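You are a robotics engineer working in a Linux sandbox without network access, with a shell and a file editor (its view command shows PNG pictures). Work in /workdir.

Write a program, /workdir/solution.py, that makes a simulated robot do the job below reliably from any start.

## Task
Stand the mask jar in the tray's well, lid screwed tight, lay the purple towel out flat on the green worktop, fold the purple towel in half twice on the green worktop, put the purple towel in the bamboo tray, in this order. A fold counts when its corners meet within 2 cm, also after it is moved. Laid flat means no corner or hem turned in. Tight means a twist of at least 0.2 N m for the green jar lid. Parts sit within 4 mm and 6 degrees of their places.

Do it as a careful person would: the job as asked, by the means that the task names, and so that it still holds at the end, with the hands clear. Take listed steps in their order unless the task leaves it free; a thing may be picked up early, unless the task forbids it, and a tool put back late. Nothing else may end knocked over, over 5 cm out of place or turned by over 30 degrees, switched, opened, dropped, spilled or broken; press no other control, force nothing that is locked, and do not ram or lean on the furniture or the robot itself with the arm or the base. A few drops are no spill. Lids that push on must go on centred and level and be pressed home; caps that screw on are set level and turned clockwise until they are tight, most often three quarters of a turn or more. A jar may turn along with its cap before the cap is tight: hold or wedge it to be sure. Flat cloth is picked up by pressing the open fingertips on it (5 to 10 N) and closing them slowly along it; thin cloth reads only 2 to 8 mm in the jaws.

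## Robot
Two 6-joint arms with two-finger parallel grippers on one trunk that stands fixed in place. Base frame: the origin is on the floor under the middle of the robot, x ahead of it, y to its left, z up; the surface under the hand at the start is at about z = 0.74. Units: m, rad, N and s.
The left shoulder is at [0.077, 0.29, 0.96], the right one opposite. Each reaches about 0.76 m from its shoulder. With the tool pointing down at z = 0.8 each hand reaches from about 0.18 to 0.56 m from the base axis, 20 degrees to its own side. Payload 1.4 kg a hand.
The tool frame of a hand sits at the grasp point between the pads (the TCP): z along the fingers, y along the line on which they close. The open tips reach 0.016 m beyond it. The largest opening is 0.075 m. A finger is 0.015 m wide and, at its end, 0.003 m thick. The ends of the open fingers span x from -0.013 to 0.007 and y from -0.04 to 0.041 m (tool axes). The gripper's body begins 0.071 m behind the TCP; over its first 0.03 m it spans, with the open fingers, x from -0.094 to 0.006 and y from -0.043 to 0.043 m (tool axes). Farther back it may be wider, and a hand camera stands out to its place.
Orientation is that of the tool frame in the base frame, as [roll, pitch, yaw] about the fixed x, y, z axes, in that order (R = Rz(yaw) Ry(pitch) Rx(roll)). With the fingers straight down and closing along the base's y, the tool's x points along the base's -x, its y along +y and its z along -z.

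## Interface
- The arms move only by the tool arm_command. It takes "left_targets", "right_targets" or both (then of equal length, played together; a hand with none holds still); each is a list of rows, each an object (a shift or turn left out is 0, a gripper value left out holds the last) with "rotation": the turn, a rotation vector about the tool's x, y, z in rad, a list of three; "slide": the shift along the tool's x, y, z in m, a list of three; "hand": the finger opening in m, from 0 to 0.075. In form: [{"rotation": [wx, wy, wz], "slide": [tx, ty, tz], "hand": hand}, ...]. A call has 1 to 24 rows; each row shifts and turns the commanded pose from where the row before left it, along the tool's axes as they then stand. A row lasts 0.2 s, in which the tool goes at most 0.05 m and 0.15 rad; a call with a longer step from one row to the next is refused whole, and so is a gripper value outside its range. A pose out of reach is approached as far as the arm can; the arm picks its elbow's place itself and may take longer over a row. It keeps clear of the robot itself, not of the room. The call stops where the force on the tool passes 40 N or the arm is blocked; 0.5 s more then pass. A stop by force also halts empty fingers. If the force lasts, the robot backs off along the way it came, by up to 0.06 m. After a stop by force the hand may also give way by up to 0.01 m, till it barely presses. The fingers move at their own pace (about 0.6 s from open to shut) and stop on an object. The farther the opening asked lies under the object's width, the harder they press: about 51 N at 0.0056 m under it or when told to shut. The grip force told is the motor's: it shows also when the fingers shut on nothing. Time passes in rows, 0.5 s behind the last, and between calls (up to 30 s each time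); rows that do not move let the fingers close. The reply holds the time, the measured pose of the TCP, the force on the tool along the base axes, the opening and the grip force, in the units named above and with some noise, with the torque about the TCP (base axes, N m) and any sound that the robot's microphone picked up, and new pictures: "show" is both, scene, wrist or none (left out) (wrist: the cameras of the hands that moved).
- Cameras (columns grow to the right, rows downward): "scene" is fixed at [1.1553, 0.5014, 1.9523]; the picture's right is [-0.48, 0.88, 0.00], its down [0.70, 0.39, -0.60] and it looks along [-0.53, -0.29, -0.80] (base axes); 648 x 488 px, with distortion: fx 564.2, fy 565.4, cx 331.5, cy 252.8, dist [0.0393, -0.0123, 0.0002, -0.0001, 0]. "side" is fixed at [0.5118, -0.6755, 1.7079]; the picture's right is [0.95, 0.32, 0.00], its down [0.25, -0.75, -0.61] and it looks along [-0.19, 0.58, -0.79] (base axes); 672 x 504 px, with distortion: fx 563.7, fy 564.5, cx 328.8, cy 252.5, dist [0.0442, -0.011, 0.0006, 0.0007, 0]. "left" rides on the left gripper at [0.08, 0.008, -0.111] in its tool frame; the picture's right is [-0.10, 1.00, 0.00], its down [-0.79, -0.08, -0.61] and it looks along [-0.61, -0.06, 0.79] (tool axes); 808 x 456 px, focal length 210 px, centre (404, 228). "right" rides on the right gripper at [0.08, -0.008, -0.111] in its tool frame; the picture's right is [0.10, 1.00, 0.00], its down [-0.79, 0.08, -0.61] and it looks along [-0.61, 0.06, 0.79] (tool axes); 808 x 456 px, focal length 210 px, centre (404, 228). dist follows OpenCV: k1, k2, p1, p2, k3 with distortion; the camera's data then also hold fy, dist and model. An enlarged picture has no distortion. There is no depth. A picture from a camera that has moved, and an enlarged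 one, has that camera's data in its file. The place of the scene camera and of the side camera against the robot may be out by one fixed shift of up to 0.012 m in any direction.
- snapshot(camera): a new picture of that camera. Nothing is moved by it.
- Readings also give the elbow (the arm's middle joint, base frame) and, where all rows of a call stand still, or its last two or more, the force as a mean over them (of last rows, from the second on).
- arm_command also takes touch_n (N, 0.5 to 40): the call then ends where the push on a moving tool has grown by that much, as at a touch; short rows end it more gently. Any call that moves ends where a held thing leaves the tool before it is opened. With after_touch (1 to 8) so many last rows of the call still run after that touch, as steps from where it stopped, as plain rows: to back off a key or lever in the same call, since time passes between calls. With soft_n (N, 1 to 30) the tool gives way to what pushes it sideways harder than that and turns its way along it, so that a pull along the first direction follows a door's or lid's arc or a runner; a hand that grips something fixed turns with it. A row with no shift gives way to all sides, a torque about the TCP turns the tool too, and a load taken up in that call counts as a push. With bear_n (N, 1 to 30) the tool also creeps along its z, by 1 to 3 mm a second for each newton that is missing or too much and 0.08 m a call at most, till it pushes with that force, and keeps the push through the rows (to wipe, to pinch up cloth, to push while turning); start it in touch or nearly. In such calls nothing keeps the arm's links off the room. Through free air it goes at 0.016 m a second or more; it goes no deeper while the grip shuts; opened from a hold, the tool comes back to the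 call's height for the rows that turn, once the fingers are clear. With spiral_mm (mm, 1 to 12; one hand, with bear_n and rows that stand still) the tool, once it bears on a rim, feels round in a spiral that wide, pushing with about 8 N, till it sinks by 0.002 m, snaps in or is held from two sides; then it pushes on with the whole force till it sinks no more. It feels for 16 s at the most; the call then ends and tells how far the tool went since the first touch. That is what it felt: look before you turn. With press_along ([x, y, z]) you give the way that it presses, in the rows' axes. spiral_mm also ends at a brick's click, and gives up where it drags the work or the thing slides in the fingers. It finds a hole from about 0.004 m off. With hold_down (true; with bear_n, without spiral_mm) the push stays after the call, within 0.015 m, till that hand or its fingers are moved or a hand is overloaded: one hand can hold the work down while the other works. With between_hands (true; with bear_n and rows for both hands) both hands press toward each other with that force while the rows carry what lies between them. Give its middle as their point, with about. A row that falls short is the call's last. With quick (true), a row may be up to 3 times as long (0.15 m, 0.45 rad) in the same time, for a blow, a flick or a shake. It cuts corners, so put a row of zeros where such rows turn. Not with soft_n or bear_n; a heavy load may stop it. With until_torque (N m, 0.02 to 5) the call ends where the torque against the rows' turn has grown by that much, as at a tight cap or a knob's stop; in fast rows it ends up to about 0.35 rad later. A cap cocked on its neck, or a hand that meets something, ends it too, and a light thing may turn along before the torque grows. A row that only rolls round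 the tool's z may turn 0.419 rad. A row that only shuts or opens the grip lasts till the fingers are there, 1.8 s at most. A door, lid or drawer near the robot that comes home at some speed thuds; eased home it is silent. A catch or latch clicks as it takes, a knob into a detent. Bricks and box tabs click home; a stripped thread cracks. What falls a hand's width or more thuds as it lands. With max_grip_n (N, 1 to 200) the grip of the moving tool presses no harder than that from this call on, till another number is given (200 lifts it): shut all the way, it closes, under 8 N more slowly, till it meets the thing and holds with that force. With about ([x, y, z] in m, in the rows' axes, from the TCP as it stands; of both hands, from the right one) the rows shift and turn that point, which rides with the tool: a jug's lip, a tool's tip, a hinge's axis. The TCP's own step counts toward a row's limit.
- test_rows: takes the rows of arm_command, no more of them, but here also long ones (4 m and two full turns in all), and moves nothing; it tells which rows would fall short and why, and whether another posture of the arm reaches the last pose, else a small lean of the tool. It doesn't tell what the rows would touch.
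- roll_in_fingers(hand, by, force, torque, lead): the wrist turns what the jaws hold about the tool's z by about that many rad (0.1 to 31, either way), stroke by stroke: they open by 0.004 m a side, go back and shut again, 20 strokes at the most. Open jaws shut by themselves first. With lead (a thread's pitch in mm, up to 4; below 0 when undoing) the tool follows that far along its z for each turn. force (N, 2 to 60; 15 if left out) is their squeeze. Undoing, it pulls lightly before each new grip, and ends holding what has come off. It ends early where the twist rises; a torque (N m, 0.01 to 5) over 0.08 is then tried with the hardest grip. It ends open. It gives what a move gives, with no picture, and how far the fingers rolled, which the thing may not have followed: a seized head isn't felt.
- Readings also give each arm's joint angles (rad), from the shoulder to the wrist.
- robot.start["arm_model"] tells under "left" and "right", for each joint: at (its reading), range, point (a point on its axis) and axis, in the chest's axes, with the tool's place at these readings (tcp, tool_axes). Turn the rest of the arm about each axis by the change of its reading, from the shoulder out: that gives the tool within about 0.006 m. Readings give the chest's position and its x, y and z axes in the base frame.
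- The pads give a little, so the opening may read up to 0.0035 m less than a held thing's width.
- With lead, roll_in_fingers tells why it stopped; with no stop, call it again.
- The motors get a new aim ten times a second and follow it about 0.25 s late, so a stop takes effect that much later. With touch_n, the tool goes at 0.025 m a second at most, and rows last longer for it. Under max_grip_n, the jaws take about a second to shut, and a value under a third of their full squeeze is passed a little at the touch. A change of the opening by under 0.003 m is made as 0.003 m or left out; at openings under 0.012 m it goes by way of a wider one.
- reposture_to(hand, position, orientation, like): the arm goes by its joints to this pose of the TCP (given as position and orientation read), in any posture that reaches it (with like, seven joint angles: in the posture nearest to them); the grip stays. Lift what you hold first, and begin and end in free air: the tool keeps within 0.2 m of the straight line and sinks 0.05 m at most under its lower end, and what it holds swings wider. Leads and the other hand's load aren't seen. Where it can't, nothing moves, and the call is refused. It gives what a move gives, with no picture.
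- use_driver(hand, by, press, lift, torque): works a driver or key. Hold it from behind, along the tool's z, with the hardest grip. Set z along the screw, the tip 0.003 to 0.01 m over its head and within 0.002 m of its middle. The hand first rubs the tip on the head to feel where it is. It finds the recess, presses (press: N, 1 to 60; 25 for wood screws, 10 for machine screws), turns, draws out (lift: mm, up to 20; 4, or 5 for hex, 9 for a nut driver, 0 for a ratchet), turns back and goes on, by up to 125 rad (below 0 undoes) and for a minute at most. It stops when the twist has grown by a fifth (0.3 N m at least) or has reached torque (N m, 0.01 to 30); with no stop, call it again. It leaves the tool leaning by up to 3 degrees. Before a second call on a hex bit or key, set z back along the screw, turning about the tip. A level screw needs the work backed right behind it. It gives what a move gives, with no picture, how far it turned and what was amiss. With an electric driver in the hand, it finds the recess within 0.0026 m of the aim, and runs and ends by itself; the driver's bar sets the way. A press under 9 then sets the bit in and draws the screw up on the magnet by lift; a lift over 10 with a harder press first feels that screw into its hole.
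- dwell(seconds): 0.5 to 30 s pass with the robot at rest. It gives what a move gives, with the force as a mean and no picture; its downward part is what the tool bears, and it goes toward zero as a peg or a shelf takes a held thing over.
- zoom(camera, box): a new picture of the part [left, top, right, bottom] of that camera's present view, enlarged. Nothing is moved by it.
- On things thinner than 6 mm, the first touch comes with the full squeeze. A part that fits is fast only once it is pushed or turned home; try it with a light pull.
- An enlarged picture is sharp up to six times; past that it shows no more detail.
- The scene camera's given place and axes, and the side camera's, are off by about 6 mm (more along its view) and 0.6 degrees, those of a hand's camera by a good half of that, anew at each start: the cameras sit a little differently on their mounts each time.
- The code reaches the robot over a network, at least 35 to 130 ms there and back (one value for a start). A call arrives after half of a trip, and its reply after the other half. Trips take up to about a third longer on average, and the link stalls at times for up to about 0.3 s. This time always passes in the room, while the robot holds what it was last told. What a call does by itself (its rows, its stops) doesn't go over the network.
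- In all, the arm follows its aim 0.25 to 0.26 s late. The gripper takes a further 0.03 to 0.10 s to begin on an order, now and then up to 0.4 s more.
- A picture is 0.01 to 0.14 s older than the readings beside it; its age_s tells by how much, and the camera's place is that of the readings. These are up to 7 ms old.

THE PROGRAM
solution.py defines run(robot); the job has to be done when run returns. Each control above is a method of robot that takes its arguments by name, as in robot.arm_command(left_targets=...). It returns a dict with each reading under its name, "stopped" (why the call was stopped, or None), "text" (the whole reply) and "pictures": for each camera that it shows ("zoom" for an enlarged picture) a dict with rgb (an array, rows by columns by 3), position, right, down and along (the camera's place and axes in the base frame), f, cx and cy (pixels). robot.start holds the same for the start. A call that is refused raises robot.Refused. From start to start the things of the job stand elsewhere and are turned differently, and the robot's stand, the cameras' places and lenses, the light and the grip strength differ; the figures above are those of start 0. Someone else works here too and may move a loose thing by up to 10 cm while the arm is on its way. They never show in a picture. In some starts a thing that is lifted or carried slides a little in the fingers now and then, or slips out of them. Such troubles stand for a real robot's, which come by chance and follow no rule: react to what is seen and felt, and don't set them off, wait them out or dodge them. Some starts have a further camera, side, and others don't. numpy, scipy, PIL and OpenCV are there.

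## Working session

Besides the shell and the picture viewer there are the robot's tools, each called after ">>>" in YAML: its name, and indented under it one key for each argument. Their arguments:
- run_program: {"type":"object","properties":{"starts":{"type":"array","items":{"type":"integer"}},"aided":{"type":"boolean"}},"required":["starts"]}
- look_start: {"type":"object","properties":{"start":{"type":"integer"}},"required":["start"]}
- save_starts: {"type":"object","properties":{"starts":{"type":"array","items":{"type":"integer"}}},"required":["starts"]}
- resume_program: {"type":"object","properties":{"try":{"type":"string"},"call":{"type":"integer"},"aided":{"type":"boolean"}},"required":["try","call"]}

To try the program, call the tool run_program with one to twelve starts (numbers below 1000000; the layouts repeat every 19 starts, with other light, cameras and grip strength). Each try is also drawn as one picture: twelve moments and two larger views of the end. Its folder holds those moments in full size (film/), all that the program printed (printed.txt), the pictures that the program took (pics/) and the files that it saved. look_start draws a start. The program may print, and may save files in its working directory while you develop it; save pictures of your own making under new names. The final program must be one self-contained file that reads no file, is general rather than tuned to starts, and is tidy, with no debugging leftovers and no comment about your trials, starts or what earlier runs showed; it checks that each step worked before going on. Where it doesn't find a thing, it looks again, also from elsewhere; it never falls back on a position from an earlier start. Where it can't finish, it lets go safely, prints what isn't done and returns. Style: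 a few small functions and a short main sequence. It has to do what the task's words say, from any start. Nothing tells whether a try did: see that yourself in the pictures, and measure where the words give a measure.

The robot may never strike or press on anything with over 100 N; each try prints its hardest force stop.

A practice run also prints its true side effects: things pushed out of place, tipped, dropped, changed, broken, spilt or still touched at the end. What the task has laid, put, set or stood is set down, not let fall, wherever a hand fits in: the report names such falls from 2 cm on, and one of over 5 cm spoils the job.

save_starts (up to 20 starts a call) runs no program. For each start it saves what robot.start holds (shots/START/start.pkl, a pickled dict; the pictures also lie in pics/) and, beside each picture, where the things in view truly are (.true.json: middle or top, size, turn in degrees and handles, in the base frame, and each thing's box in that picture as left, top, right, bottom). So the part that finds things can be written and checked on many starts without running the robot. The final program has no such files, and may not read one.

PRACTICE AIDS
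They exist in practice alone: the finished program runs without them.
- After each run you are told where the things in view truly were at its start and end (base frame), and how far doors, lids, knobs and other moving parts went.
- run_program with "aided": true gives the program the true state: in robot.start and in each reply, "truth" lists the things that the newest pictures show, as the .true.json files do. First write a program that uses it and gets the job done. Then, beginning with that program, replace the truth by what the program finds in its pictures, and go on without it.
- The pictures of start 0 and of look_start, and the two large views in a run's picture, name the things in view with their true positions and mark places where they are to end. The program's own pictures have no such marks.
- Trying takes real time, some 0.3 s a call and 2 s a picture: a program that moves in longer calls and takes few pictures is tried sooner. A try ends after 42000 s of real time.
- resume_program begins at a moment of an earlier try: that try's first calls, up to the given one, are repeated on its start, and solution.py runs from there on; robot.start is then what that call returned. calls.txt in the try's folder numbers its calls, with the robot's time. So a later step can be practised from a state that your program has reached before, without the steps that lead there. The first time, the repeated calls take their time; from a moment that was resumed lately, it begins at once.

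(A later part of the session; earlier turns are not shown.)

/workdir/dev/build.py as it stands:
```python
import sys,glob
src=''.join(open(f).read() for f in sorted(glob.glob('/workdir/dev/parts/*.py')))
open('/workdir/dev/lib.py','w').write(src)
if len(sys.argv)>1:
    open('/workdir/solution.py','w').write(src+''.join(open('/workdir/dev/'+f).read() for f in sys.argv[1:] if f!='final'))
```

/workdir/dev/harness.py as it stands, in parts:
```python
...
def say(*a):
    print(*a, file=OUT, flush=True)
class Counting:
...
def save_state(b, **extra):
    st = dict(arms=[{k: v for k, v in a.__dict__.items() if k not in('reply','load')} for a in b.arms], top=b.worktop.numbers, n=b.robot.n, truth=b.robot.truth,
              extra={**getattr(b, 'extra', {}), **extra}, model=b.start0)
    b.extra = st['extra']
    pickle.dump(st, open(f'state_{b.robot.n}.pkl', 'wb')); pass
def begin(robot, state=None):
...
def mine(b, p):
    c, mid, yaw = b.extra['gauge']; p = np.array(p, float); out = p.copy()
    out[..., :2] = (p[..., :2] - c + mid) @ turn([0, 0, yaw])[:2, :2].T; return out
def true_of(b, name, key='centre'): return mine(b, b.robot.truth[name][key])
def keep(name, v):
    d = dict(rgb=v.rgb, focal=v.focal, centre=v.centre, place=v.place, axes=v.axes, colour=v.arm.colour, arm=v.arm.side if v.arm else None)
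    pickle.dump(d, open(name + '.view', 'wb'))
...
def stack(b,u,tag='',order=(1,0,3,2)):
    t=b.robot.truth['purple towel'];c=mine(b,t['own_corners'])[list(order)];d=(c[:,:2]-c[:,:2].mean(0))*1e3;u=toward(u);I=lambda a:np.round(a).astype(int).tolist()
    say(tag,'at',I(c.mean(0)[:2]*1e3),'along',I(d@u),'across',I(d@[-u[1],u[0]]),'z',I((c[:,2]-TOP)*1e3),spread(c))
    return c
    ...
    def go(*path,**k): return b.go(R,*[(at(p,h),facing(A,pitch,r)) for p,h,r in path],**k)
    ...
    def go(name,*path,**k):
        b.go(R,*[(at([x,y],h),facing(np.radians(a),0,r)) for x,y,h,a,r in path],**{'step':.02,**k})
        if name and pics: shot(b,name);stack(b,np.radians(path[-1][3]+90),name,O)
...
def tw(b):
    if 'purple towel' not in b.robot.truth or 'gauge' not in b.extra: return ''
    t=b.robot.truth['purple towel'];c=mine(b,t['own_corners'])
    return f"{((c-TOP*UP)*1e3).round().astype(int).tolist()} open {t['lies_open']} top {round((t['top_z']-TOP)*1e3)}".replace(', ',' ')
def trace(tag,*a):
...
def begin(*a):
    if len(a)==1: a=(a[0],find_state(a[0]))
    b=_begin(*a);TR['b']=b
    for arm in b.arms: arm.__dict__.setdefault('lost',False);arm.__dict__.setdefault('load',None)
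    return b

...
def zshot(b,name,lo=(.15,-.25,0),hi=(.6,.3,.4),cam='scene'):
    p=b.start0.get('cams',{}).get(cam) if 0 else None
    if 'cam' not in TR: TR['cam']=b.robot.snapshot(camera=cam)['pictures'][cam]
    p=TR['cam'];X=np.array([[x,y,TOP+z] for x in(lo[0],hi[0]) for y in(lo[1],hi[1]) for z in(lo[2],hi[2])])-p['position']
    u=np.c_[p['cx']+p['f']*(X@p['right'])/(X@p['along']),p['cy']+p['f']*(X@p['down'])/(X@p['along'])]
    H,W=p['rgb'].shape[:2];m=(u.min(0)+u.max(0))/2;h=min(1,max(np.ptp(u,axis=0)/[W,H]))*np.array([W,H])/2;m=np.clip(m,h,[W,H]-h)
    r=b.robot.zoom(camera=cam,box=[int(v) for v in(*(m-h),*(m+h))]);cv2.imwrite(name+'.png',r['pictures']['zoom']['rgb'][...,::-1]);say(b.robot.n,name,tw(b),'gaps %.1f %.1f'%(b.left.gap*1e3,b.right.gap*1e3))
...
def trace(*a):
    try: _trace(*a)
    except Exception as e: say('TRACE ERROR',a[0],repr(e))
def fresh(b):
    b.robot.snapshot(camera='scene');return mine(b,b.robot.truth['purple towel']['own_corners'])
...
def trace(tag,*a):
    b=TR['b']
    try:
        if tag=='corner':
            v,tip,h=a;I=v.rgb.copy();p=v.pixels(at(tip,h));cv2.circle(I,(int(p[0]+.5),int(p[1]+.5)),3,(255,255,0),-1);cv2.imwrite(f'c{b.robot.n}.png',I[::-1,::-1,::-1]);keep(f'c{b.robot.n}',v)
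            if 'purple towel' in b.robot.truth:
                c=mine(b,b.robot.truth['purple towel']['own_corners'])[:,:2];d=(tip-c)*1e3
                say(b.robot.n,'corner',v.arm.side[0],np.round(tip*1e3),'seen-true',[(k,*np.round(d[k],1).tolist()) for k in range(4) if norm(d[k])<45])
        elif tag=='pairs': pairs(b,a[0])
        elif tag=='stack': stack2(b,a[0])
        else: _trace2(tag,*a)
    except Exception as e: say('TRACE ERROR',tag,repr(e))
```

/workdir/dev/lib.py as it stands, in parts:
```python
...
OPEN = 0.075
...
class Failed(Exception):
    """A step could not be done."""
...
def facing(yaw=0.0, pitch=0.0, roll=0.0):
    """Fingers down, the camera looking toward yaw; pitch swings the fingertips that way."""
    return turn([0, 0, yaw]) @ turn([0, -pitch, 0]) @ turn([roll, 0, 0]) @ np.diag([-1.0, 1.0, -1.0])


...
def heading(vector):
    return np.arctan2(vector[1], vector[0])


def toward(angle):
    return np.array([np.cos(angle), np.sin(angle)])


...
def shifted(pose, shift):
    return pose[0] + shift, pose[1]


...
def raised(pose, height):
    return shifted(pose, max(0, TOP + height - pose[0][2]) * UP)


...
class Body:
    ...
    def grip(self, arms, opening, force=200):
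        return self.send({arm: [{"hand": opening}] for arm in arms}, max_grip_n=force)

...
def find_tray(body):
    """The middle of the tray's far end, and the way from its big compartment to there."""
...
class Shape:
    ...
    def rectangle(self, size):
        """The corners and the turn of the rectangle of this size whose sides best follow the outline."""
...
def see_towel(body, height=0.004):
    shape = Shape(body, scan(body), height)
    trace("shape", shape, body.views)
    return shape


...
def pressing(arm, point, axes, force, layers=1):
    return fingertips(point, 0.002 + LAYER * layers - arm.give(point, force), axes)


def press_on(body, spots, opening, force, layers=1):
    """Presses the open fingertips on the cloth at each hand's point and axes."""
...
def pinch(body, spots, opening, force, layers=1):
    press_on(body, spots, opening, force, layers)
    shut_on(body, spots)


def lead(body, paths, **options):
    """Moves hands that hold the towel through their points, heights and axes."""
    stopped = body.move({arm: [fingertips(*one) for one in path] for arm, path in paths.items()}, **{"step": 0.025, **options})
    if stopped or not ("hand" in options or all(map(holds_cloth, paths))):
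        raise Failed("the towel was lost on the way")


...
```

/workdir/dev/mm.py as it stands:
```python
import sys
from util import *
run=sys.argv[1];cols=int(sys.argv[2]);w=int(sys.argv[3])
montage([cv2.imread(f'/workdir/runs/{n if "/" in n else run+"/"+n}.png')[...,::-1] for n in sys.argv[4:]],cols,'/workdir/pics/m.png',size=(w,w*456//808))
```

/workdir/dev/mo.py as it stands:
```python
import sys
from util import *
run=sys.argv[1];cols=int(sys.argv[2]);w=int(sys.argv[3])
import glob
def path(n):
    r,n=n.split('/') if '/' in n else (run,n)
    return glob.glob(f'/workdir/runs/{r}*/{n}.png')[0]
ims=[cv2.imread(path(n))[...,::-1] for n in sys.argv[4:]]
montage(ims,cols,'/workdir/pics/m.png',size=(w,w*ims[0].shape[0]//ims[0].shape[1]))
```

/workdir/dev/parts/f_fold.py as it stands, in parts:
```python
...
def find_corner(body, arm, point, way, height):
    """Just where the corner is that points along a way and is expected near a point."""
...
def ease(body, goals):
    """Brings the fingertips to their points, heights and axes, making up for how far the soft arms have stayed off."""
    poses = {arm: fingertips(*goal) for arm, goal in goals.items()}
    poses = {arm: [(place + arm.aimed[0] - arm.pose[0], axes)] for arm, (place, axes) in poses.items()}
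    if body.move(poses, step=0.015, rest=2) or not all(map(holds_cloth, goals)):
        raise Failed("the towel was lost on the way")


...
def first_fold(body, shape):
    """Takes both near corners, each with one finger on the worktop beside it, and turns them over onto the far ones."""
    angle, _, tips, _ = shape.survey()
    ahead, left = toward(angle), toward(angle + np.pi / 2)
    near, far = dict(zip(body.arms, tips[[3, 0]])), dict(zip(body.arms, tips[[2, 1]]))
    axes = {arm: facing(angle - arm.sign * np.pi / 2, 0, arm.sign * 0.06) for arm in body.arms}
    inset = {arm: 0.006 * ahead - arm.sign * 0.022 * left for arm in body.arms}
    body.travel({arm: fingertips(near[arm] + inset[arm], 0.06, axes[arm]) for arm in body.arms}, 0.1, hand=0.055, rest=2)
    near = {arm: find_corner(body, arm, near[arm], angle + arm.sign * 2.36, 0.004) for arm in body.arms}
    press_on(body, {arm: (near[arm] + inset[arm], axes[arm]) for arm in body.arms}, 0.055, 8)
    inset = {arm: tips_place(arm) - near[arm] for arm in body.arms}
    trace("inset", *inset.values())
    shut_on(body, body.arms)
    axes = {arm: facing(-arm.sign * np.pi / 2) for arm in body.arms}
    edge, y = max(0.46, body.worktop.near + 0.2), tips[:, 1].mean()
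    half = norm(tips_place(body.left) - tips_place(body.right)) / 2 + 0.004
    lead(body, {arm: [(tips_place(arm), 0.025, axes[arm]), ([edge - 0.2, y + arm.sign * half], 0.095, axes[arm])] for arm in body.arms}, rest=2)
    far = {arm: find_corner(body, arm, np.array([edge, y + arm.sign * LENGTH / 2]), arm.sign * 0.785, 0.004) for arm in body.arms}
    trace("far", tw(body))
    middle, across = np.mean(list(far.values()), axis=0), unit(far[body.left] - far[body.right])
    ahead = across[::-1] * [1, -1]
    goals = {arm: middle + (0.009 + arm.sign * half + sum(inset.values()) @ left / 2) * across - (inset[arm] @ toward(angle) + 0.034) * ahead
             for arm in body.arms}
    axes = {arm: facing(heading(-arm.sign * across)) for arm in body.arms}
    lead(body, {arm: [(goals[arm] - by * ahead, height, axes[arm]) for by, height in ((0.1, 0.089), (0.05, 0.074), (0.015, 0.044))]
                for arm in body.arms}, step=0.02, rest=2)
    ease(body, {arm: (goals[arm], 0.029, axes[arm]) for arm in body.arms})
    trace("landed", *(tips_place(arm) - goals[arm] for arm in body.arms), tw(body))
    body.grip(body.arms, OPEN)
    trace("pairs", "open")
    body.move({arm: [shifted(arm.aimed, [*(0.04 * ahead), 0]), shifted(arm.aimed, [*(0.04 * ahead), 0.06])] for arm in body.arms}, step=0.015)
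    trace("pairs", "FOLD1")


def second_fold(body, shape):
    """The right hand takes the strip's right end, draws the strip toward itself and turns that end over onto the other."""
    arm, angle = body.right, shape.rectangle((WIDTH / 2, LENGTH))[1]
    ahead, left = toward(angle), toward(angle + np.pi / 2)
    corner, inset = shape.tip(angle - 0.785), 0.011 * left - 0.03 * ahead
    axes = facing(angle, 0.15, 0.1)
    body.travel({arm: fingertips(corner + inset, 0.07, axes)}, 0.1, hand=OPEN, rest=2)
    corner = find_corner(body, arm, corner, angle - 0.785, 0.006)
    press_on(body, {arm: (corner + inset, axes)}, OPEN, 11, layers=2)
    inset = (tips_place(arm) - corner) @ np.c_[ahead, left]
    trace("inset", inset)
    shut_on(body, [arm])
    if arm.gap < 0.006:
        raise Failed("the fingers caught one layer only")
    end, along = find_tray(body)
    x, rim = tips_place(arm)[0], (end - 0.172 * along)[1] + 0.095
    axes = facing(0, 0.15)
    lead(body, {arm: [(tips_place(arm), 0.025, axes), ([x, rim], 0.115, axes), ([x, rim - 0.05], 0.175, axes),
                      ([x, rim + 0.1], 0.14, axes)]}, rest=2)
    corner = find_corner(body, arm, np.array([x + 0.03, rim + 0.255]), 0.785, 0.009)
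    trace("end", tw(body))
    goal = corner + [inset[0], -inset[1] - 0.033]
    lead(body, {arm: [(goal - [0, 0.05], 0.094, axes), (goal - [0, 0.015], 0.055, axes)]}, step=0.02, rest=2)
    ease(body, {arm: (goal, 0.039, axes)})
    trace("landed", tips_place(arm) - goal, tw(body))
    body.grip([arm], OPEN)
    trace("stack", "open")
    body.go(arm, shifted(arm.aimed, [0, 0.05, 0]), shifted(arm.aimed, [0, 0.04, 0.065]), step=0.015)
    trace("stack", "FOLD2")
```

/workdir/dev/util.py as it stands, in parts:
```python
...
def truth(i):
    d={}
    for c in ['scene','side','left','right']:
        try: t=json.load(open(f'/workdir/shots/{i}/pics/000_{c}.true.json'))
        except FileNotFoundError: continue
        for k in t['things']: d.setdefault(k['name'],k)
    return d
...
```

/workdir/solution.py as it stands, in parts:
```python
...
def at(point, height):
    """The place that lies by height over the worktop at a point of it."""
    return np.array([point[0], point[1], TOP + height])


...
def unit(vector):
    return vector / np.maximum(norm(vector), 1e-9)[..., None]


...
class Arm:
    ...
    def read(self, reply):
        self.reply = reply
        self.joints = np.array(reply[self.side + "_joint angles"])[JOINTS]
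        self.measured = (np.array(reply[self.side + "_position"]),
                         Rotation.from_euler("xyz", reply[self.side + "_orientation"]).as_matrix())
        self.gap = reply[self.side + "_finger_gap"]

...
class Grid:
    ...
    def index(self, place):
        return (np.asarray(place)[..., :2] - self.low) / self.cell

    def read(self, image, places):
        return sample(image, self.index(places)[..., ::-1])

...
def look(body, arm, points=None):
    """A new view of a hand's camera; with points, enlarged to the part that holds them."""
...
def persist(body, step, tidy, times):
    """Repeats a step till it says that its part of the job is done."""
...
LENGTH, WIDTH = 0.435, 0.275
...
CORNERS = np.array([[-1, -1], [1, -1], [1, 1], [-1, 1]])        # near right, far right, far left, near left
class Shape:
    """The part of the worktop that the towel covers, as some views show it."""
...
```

>>> resume_program:
  try: "063_start46"
  call: 187
  aided: true

```text
start 46: the program ran to its end; ended at 416 s after 43 calls; force stops 0; side effects: none; picture: runs/064_start46/film.png
truly, at the start (base frame, m): mask jar middle [0.354, 0.429, 0.764], turned 153.0 degrees; green jar lid middle [0.437, 0.304, 0.747], turned 157.0 degrees; purple towel middle [0.411, 0.114, 0.766], its own corners [[0.325, 0.094, 0.743], [0.444, -0.008, 0.743], [0.517, 0.142, 0.748], [0.324, 0.095, 0.792]], 24% lying open; green worktop top [0.485, 0.038, 0.74], turned -90.0 degrees; tray top [0.351, -0.298, 0.745], turned -90.0 degrees; compact lid middle [0.355, 0.62, 0.814], turned to -0.0 degrees (shut 0.0, open 115.0); blush compact middle [0.355, 0.62, 0.805], turned -90.0 degrees; tester wipe middle [0.454, 0.567, 0.804], its own corners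 [[0.423, 0.6, 0.803], [0.425, 0.54, 0.803], [0.485, 0.534, 0.803], [0.483, 0.594, 0.803]], 100% lying open; stray mascara middle [0.445, 0.68, 0.86], turned 0.0 degrees; tester brush middle [0.388, 0.737, 0.808], turned 86.0 degrees; bamboo tray middle [0.387, -0.298, 0.753], turned -90.0 degrees; tester brush middle [0.388, 0.777, 0.808], turned 86.0 degrees; glass cloth middle [0.588, 0.638, 0.803], its own corners [[0.509, 0.71, 0.804], [0.517, 0.562, 0.803], [0.664, 0.567, 0.803], [0.656, 0.715, 0.803]], 100% lying open
truly, at the end (base frame, m): mask jar middle [0.519, -0.298, 0.769], turned 17.0 degrees; green jar lid middle [0.519, -0.298, 0.791], turned 162.0 degrees; purple towel middle [0.423, -0.04, 0.752], its own corners [[0.482, 0.074, 0.756], [0.475, 0.059, 0.765], [0.493, 0.061, 0.745], [0.483, 0.066, 0.748]], 27% lying open; green worktop top [0.485, 0.038, 0.74], turned -90.0 degrees; tray top [0.35, -0.298, 0.745], turned -90.0 degrees; compact lid middle [0.355, 0.62, 0.814], turned to -0.0 degrees (shut 0.0, open 115.0); pink scent flask middle [0.325, -0.583, 0.774], turned -85.0 degrees; blush compact middle [0.355, 0.62, 0.805], turned -90.0 degrees; bamboo tray middle [0.387, -0.298, 0.753], turned -90.0 degrees; tester wipe middle [0.454, 0.567, 0.804], its own corners [[0.423, 0.6, 0.803], [0.425, 0.54, 0.803], [0.485, 0.534, 0.803], [0.483, 0.594, 0.803]], 100% lying open; purple scent flask middle [0.341, -0.653, 0.774], turned -87.0 degrees; atomiser pump middle [0.475, -0.603, 0.782], turned -90.0 degrees; stray mascara middle [0.445, 0.68, 0.86], turned 0.0 degrees; atomiser pump middle [0.475, -0.653, 0.782], turned -90.0 degrees; pump holder middle [0.475, -0.653, 0.769], turned -90.0 degrees; teal scent flask middle [0.333, -0.722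, 0.774], turned -97.0 degrees
truly, parts that move: compact lid turns from 0 (shut) to 115 (open) degrees: -0 at the start, -0 to -0 on the way, -0 at the end
```

```bash
cd /workdir/dev; cat ../runs/064*/dev.txt
```

```text
from /workdir/runs/063_start46/state_187.pkl
190 shape 1.014 [[305 -150 3] [576 -125 5] [552 304 6] [279 280 9]] open 1.0 top 9
190 survey 0.06981 [4.4 5.  1.6 2.5] [431.6 270.9 426.1 274.3]
FLAT 190
193 corner l [279. 278.] seen-true [(3, -0.1, -2.3)]
195 corner r [ 304. -148.] seen-true [(0, -1.1, 2.2)]
197 inset [  9.1 -20.7] [ 4.8 21.3]
198 pinch l [290 257 17] [0.08 0.01 -1.5] Fz 3.6 gap 4.3 r [316 -126 18] [0.1 -0.0 1.63] Fz 4.6 gap 4.3
201 corner l [459. 302.] seen-true [(2, -3.5, -1.5)]
203 corner r [ 465. -124.] seen-true [(1, -2.6, 4.1)]
203 far [[266 -129 107] [468 -128 6] [463 304 6] [260 281 124]] open 0.79 top 124
205 landed [ 0.4 -0.3] [ 0.2 -0.6] [[425 -113 44] [462 -125 7] [470 306 6] [418 298 58]] open 0.53 top 58
207 open top-bottom R/L [0, 10] z [6, 29] [-17, 5] z [6, 29] at [462, -125] [453, 311]
209 FOLD1 top-bottom R/L [8, 8] z [6, 12] [-10, 6] z [7, 8] at [462, -125] [460, 312]
212 shape 0.518 [[470 -117 12] [462 -125 6] [470 306 7] [460 312 8]] open 0.53 top 20
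215 corner r [ 475. -113.] seen-true [(0, 4.9, 4.1), (1, 13.0, 12.0)]
217 inset [-29.4  10. ]
218 pinch r [449 -94 20] [0.17 0.15 -0.01] Fz 13.0 gap 9.2
221 corner r [495.  54.] seen-true [(2, -4.2, 2.5), (3, 5.8, -2.6)]
221 end [[477 -111 176] [465 -114 144] [500 51 7] [490 57 8]] open 0.3 top 179
223 landed [-0.8 -0.2] [[492 9 71] [480 6 39] [499 54 6] [489 60 8]] open 0.27 top 75
225 open at [492, 49] along [6, 11, -1, -15] across [-7, 3, -4, 7] z [5, 9, 35, 42] spread 26
227 FOLD2 at [489, 59] along [-4, 1, 9, -6] across [-10, 0, 1, 8] z [5, 8, 16, 25] spread 18
230 shape 0.267 [[488 68 16] [481 53 25] [499 54 5] [489 60 8]] open 0.27 top 45
wall 162.11595010757446 416.2
```

```bash
cd /workdir/dev; ls ../runs | tail -3; ls ../runs/064_start46 | grep png; python3 mm.py 064_start46 3 480 c193 c195 c201 c203 c215 c221
```

```text
062_start53
063_start46
064_start46
c193.png
c195.png
c201.png
c203.png
c215.png
c221.png
film.png
o190.png
o212.png
o230.png
```

View /workdir/pics/m.png

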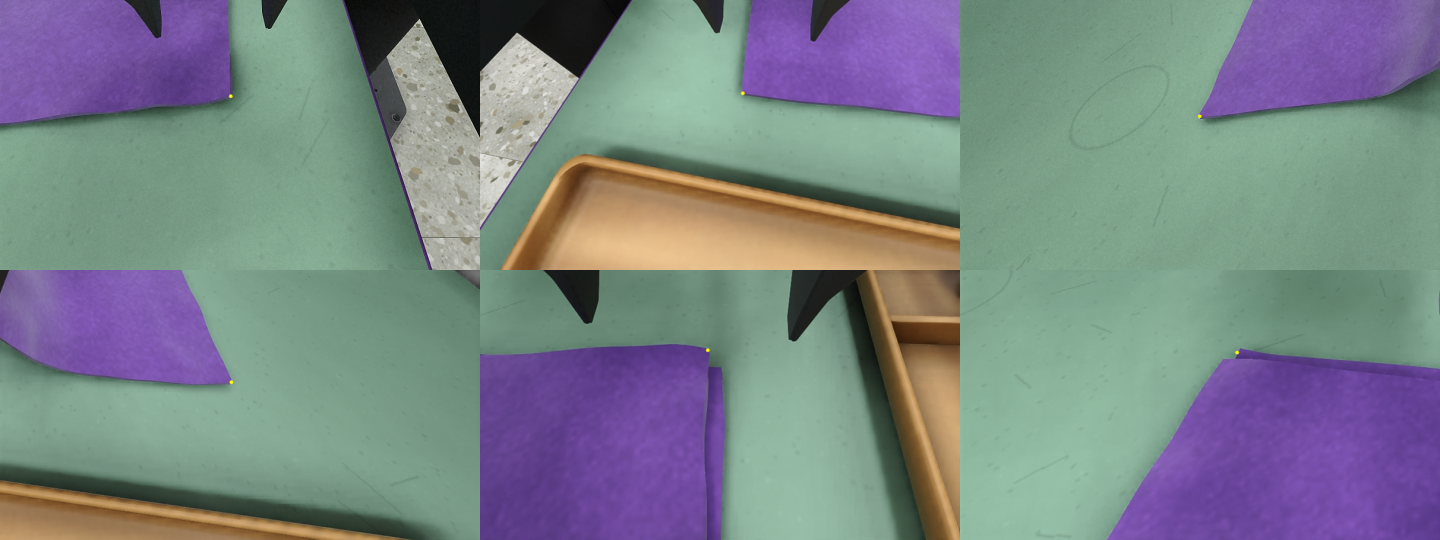

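```bash
cd /workdir/dev
cat > exp56.py <<'E'
def st(b,tag,u): fresh(b);stack(b,u,f'{b.robot.n} {tag}',(2,3,0,1))
def run(robot):
    t=time.time();b=begin(robot);L,R=b.arms
    try:
        s=see_towel(b,.015);end,along=find_tray(b);C=end-.208*along;say('tray',C*1e3,heading(along),true_of(b,'tray','top')*1e3)
        Z=lambda n:zshot(b,n,(.24,-.38,0.0),(.5,.05,.05))
        box_,ang=s.rectangle((.145,.228));M=box_.mean(0);say('packet',box_*1e3,ang)
        G=C+[0,.095+.145]
        press_on(b,{R:(M,facing(ang))},OPEN,5,layers=4);trace('pressed',R);st(b,'pressed',np.pi/2)
        b.go(R,*(pressing(R,M+k*(G-M),facing(ang+k*(np.pi/2-ang)),5,4) for k in (.25,.5,.75,1)),step=.02);trace('turned',R);Z('a1')
        b.go(R,raised(R.aimed,.08));st(b,'turned',np.pi)
        s=see_towel(b,.015);box_,ang=s.rectangle((.228,.145));say('packet',box_*1e3,ang)
        if abs(ang)>1: raise Failed('angle')
        E=box_[:2].mean(0);u=toward(ang+np.pi/2);P=E+(.06-.039)*u
        pinch(b,{R:(P,facing(ang,0,.15))},OPEN,12,layers=2.5);st(b,'pinched',np.pi);Z('a2')
        F=facing(heading(along))
        lead(b,{R:[(P,.03,facing(ang)),([C[0],P[1]-.02],.06,F),([C[0],C[1]+.07],.06,F)]},step=.02,rest=2);st(b,'rim',np.pi);Z('a3')
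        lead(b,{R:[(C+[0,.02],.055,F),(C-[0,.012],.04,F)]},step=.02,rest=2);st(b,'in',np.pi);Z('a4')
        b.grip([R],OPEN);st(b,'open',np.pi);Z('a5')
        b.go(R,shifted(R.aimed,[0,-.035,.005]),shifted(R.aimed,[0,-.035,.08]),step=.015);st(b,'END',np.pi)
        see_towel(b,.02);Z('a6')
    except Failed as e: print(e);say('FAILED',e)
    except Exception:
        import traceback;say(traceback.format_exc())
    save_state(b);say('wall',time.time()-t,b.reply['t'])
E
python3 build.py harness.py exp56.py
```

```text
(no output)
```

>>> resume_program:
  try: "064_start46"
  call: 230
  aided: true

```text
start 46: the program ran to its end; ended at 472 s after 35 calls; force stops 0; side effects: none; picture: runs/065_start46/film.png
truly, at the start (base frame, m): mask jar middle [0.354, 0.429, 0.764], turned 153.0 degrees; green jar lid middle [0.437, 0.304, 0.747], turned 157.0 degrees; purple towel middle [0.411, 0.114, 0.766], its own corners [[0.325, 0.094, 0.743], [0.444, -0.008, 0.743], [0.517, 0.142, 0.748], [0.324, 0.095, 0.792]], 24% lying open; green worktop top [0.485, 0.038, 0.74], turned -90.0 degrees; tray top [0.351, -0.298, 0.745], turned -90.0 degrees; compact lid middle [0.355, 0.62, 0.814], turned to -0.0 degrees (shut 0.0, open 115.0); blush compact middle [0.355, 0.62, 0.805], turned -90.0 degrees; tester wipe middle [0.454, 0.567, 0.804], its own corners [[0.423, 0.6, 0.803], [0.425, 0.54, 0.803], [0.485, 0.534, 0.803], [0.483, 0.594, 0.803]], 100% lying open; stray mascara middle [0.445, 0.68, 0.86], turned 0.0 degrees; tester brush middle [0.388, 0.737, 0.808], turned 86.0 degrees; bamboo tray middle [0.387, -0.298, 0.753], turned -90.0 degrees; tester brush middle [0.388, 0.777, 0.808], turned 86.0 degrees; glass cloth middle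 [0.588, 0.638, 0.803], its own corners [[0.509, 0.71, 0.804], [0.517, 0.562, 0.803], [0.664, 0.567, 0.803], [0.656, 0.715, 0.803]], 100% lying open
truly, at the end (base frame, m): mask jar middle [0.519, -0.298, 0.769], turned 17.0 degrees; green jar lid middle [0.519, -0.298, 0.791], turned 162.0 degrees; purple towel middle [0.345, -0.291, 0.758], its own corners [[0.233, -0.232, 0.761], [0.251, -0.227, 0.77], [0.249, -0.214, 0.749], [0.242, -0.231, 0.754]], 26% lying open; green worktop top [0.485, 0.038, 0.74], turned -90.0 degrees; tray top [0.35, -0.298, 0.745], turned -90.0 degrees; pink scent flask middle [0.325, -0.583, 0.774], turned -85.0 degrees; compact lid middle [0.355, 0.62, 0.814], turned to -0.0 degrees (shut 0.0, open 115.0); blush compact middle [0.355, 0.62, 0.805], turned -90.0 degrees; bamboo tray middle [0.387, -0.298, 0.753], turned -90.0 degrees; tester wipe middle [0.454, 0.567, 0.804], its own corners [[0.423, 0.6, 0.803], [0.425, 0.54, 0.803], [0.485, 0.534, 0.803], [0.483, 0.594, 0.803]], 100% lying open; purple scent flask middle [0.341, -0.653, 0.774], turned -87.0 degrees; atomiser pump middle [0.475, -0.603, 0.782], turned -90.0 degrees; stray mascara middle [0.445, 0.68, 0.86], turned 0.0 degrees; atomiser pump middle [0.475, -0.653, 0.782], turned -90.0 degrees; pump holder middle [0.475, -0.653, 0.769], turned -90.0 degrees; teal scent flask middle [0.333, -0.722, 0.774], turned -97.0 degrees
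truly, parts that move: compact lid turns from 0 (shut) to 115 (open) degrees: -0 at the start, -0 to -0 on the way, -0 at the end
```

```bash
cd /workdir/dev; grep -v ' a[0-9] ' ../runs/065*/dev.txt; python3 mo.py 065 3 440 a1 a2 a3 a4 a5 a6
```

```text
from /workdir/runs/064_start46/state_230.pkl
233 shape 0.267 [[488 68 16] [481 53 25] [499 54 5] [489 60 8]] open 0.27 top 45
tray [ 352. -304.] 0.0 [ 351.5 -302.9  745. ]
packet [[ 360.5 -162.2]
 [ 505.4 -157.1]
 [ 497.5   70.7]
 [ 352.6   65.7]] 0.03490658503988659
235 pressed r [431 -47 28] [0.01 0.0 0.02] Fz 6.4 gap 75.0
236 pressed at [489, 58] along [-4, 1, 9, -7] across [-10, 0, 1, 9] z [5, 8, 16, 26] spread 19
238 turned r [364 -58 30] [0.05 0.03 1.56] Fz 4.4 gap 75.0
242 turned at [263, 3] along [-5, 1, 9, -5] across [-10, -1, 1, 10] z [5, 8, 16, 25] spread 20
245 shape 0.278 [[254 1 16] [268 -7 25] [268 13 5] [262 3 8]] open 0.27 top 45
packet [[ 248.  -136.5]
 [ 476.  -136.5]
 [ 476.     8.5]
 [ 248.     8.5]] 0.0
248 pinch r [364 -105 21] [0.0 0.23 -0.01] Fz 8.3 gap 16.5
249 pinched at [264, -7] along [-5, 1, 10, -5] across [-11, -1, 2, 9] z [4, 8, 16, 25] spread 20
252 rim at [254, -144] along [-6, 1, 10, -6] across [-7, 3, 3, 2] z [3, 7, 16, 23] spread 19
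255 in at [246, -229] along [-5, 2, 11, -7] across [-12, 5, 6, 0] z [9, 14, 21, 30] spread 24
258 open at [246, -230] along [-5, 2, 11, -7] across [-12, 5, 6, 1] z [9, 14, 21, 30] spread 24
261 END at [246, -230] along [-5, 2, 11, -7] across [-12, 5, 6, 1] z [9, 14, 21, 30] spread 24
264 shape 0.265 [[235 -235 21] [253 -231 30] [251 -218 9] [244 -235 14]] open 0.26 top 46
wall 143.86417078971863 471.1
```

View /workdir/pics/m.png

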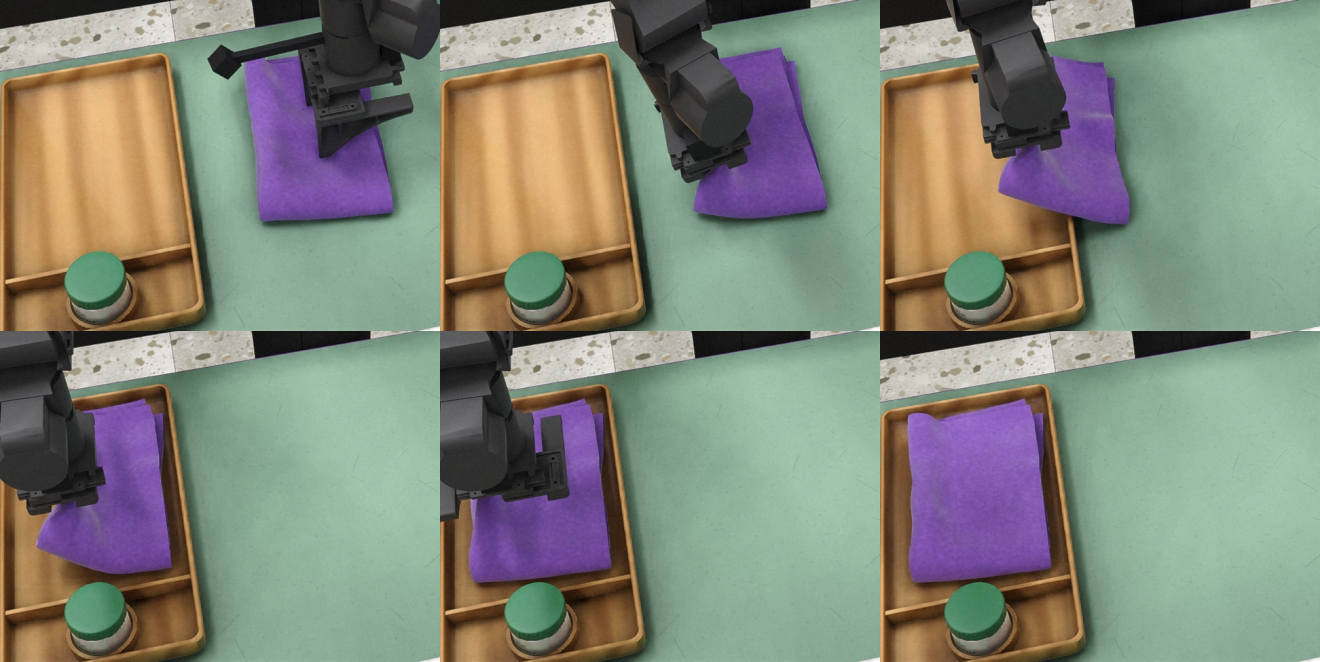

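```bash
cd /workdir/dev
python3 - <<'E'
p='/workdir/dev/parts/f_fold.py';s=open(p).read()
a=s.index("    middle, across = np.mean(list(far");b=s.index('    trace("landed", *(tips')
s=s[:a]+'''    for path in ((0.1, 0.089), (0.05, 0.074), (0.015, 0.044)), ():
        far = {arm: find_corner(body, arm, far[arm], arm.sign * 0.785, 0.007) for arm in body.arms}
        trace("far", tw(body))
        middle, across = np.mean(list(far.values()), axis=0), unit(far[body.left] - far[body.right])
        ahead = across[::-1] * [1, -1]
        goals = {arm: middle + (0.01 + arm.sign * half + sum(inset.values()) @ left / 2) * across
                 - (inset[arm] @ toward(angle) + 0.033) * ahead for arm in body.arms}
        axes = {arm: facing(heading(-arm.sign * across)) for arm in body.arms}
        if path:
            lead(body, {arm: [(goals[arm] - by * ahead, height, axes[arm]) for by, height in path] for arm in body.arms}, step=0.02, rest=2)
    ease(body, {arm: (goals[arm], 0.029, axes[arm]) for arm in body.arms})
'''+s[b:]
s=s.replace('''    far = {arm: find_corner(body, arm, np.array([edge, y + arm.sign * LENGTH / 2]), arm.sign * 0.785, 0.004) for arm in body.arms}
    trace("far", tw(body))
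''','''    far = {arm: np.array([edge, y + arm.sign * LENGTH / 2]) for arm in body.arms}
''')
s=s.replace("angle + arm.sign * 2.36, 0.004)","angle + arm.sign * 2.36, 0.006)").replace("angle - 0.785, 0.006)","angle - 0.785, 0.012)")
s=s.replace('''    corner = find_corner(body, arm, np.array([x + 0.03, rim + 0.255]), 0.785, 0.009)
    trace("end", tw(body))
    goal = corner + [inset[0], -inset[1] - 0.033]
    lead(body, {arm: [(goal - [0, 0.05], 0.094, axes), (goal - [0, 0.015], 0.055, axes)]}, step=0.02, rest=2)
''','''    corner = find_corner(body, arm, np.array([x + 0.03, rim + 0.255]), 0.785, 0.011)
    trace("end", tw(body))
    goal = corner + [inset[0], -inset[1] - 0.033]
    lead(body, {arm: [(goal - [0, 0.05], 0.094, axes), (goal - [0, 0.015], 0.055, axes)]}, step=0.02, rest=2)
    trace("look", arm, corner)
''')
s+='''

# ---------------------------------------------------------------- putting the towel in the tray

def turn_packet(body, shape):
    """Presses on the folded towel and slides it round, so that it lies along the tray with its closed side toward it."""
    arm, (end, along) = body.right, find_tray(body)
    corners, angle = shape.rectangle((0.145, 0.228))
    start, goal = corners.mean(0), end - 0.208 * along + 0.24 * toward(heading(along) + np.pi / 2)
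    press_on(body, {arm: (start, facing(angle))}, OPEN, 5, layers=4)
    body.go(arm, *(pressing(arm, point, facing(yaw), 5, 4) for point, yaw in
                   zip(np.linspace(start, goal, 5), np.linspace(angle, heading(along) + np.pi / 2, 5))), step=0.02)
    body.go(arm, raised(arm.aimed, 0.08))
    trace("stack", "TURNED")


def draw_into_tray(body, shape):
    """Takes the folded towel by the middle of its closed side and draws it over the rim."""
    arm, (end, along) = body.right, find_tray(body)
    corners, angle = shape.rectangle((0.228, 0.145))
    middle, left, axes = end - 0.208 * along, toward(heading(along) + np.pi / 2), facing(heading(along))
    point = corners[:2].mean(0) + 0.021 * toward(angle + np.pi / 2)
    pinch(body, {arm: (point, facing(angle, 0, 0.15))}, OPEN, 12, layers=2.5)
    lead(body, {arm: [(point, 0.03, facing(angle)), (middle + ((point - middle) @ left - 0.02) * left, 0.06, axes),
                      (middle + 0.07 * left, 0.06, axes), (middle + 0.02 * left, 0.055, axes), (middle - 0.012 * left, 0.04, axes)]},
         step=0.02, rest=2)
    body.grip([arm], OPEN)
    body.go(arm, *(shifted(arm.aimed, [*(-0.035 * left), height]) for height in (0.005, 0.08)), step=0.015)
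    trace("stack", "END")
'''
open(p,'w').write(s)
p='/workdir/dev/harness.py';s=open(p).read()
s=s.replace("        elif tag=='pairs'","""        elif tag=='look': v=look(b,a[0],[at(a[1]+.06*c,.01) for c in CORNERS]);keep(f'l{b.robot.n}',v);cv2.imwrite(f'l{b.robot.n}.png',v.rgb[::-1,::-1,::-1])
        elif tag=='pairs'""")
s=s.replace("keep(f'c{b.robot.n}',v)\n","keep(f'c{b.robot.n}',v);pickle.dump((tip,mine(b,b.robot.truth['purple towel']['own_corners']) if b.robot.truth else None),open(f'c{b.robot.n}.true','wb'))\n")
open(p,'w').write(s)
E
cat > exp55.py <<'E'
def run(robot):
    t=time.time();b=begin(robot);b.tight=False;b.swept=0
    try:
        if robot.start['t']==0: persist(b,jar_step,put_back,9)
        say('JAR DONE',b.robot.n)
        persist(b,spread_step,lay_down,8)
        say('FLAT',b.robot.n)
        first_fold(b,Shape(b,b.views))
        second_fold(b,see_towel(b,.008))
        turn_packet(b,see_towel(b,.015))
        draw_into_tray(b,see_towel(b,.015))
        see_towel(b,.02)
    except Failed as e: print(e);say('FAILED',e)
    except Exception:
        import traceback;say(traceback.format_exc())
    save_state(b);say('wall',time.time()-t,b.reply['t'])
E
python3 build.py harness.py exp55.py; python3 -m pyflakes ../solution.py 2>/dev/null | head; python3 -c "import ast;ast.parse(open('/workdir/solution.py').read())"
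```

```text
(no output)
```

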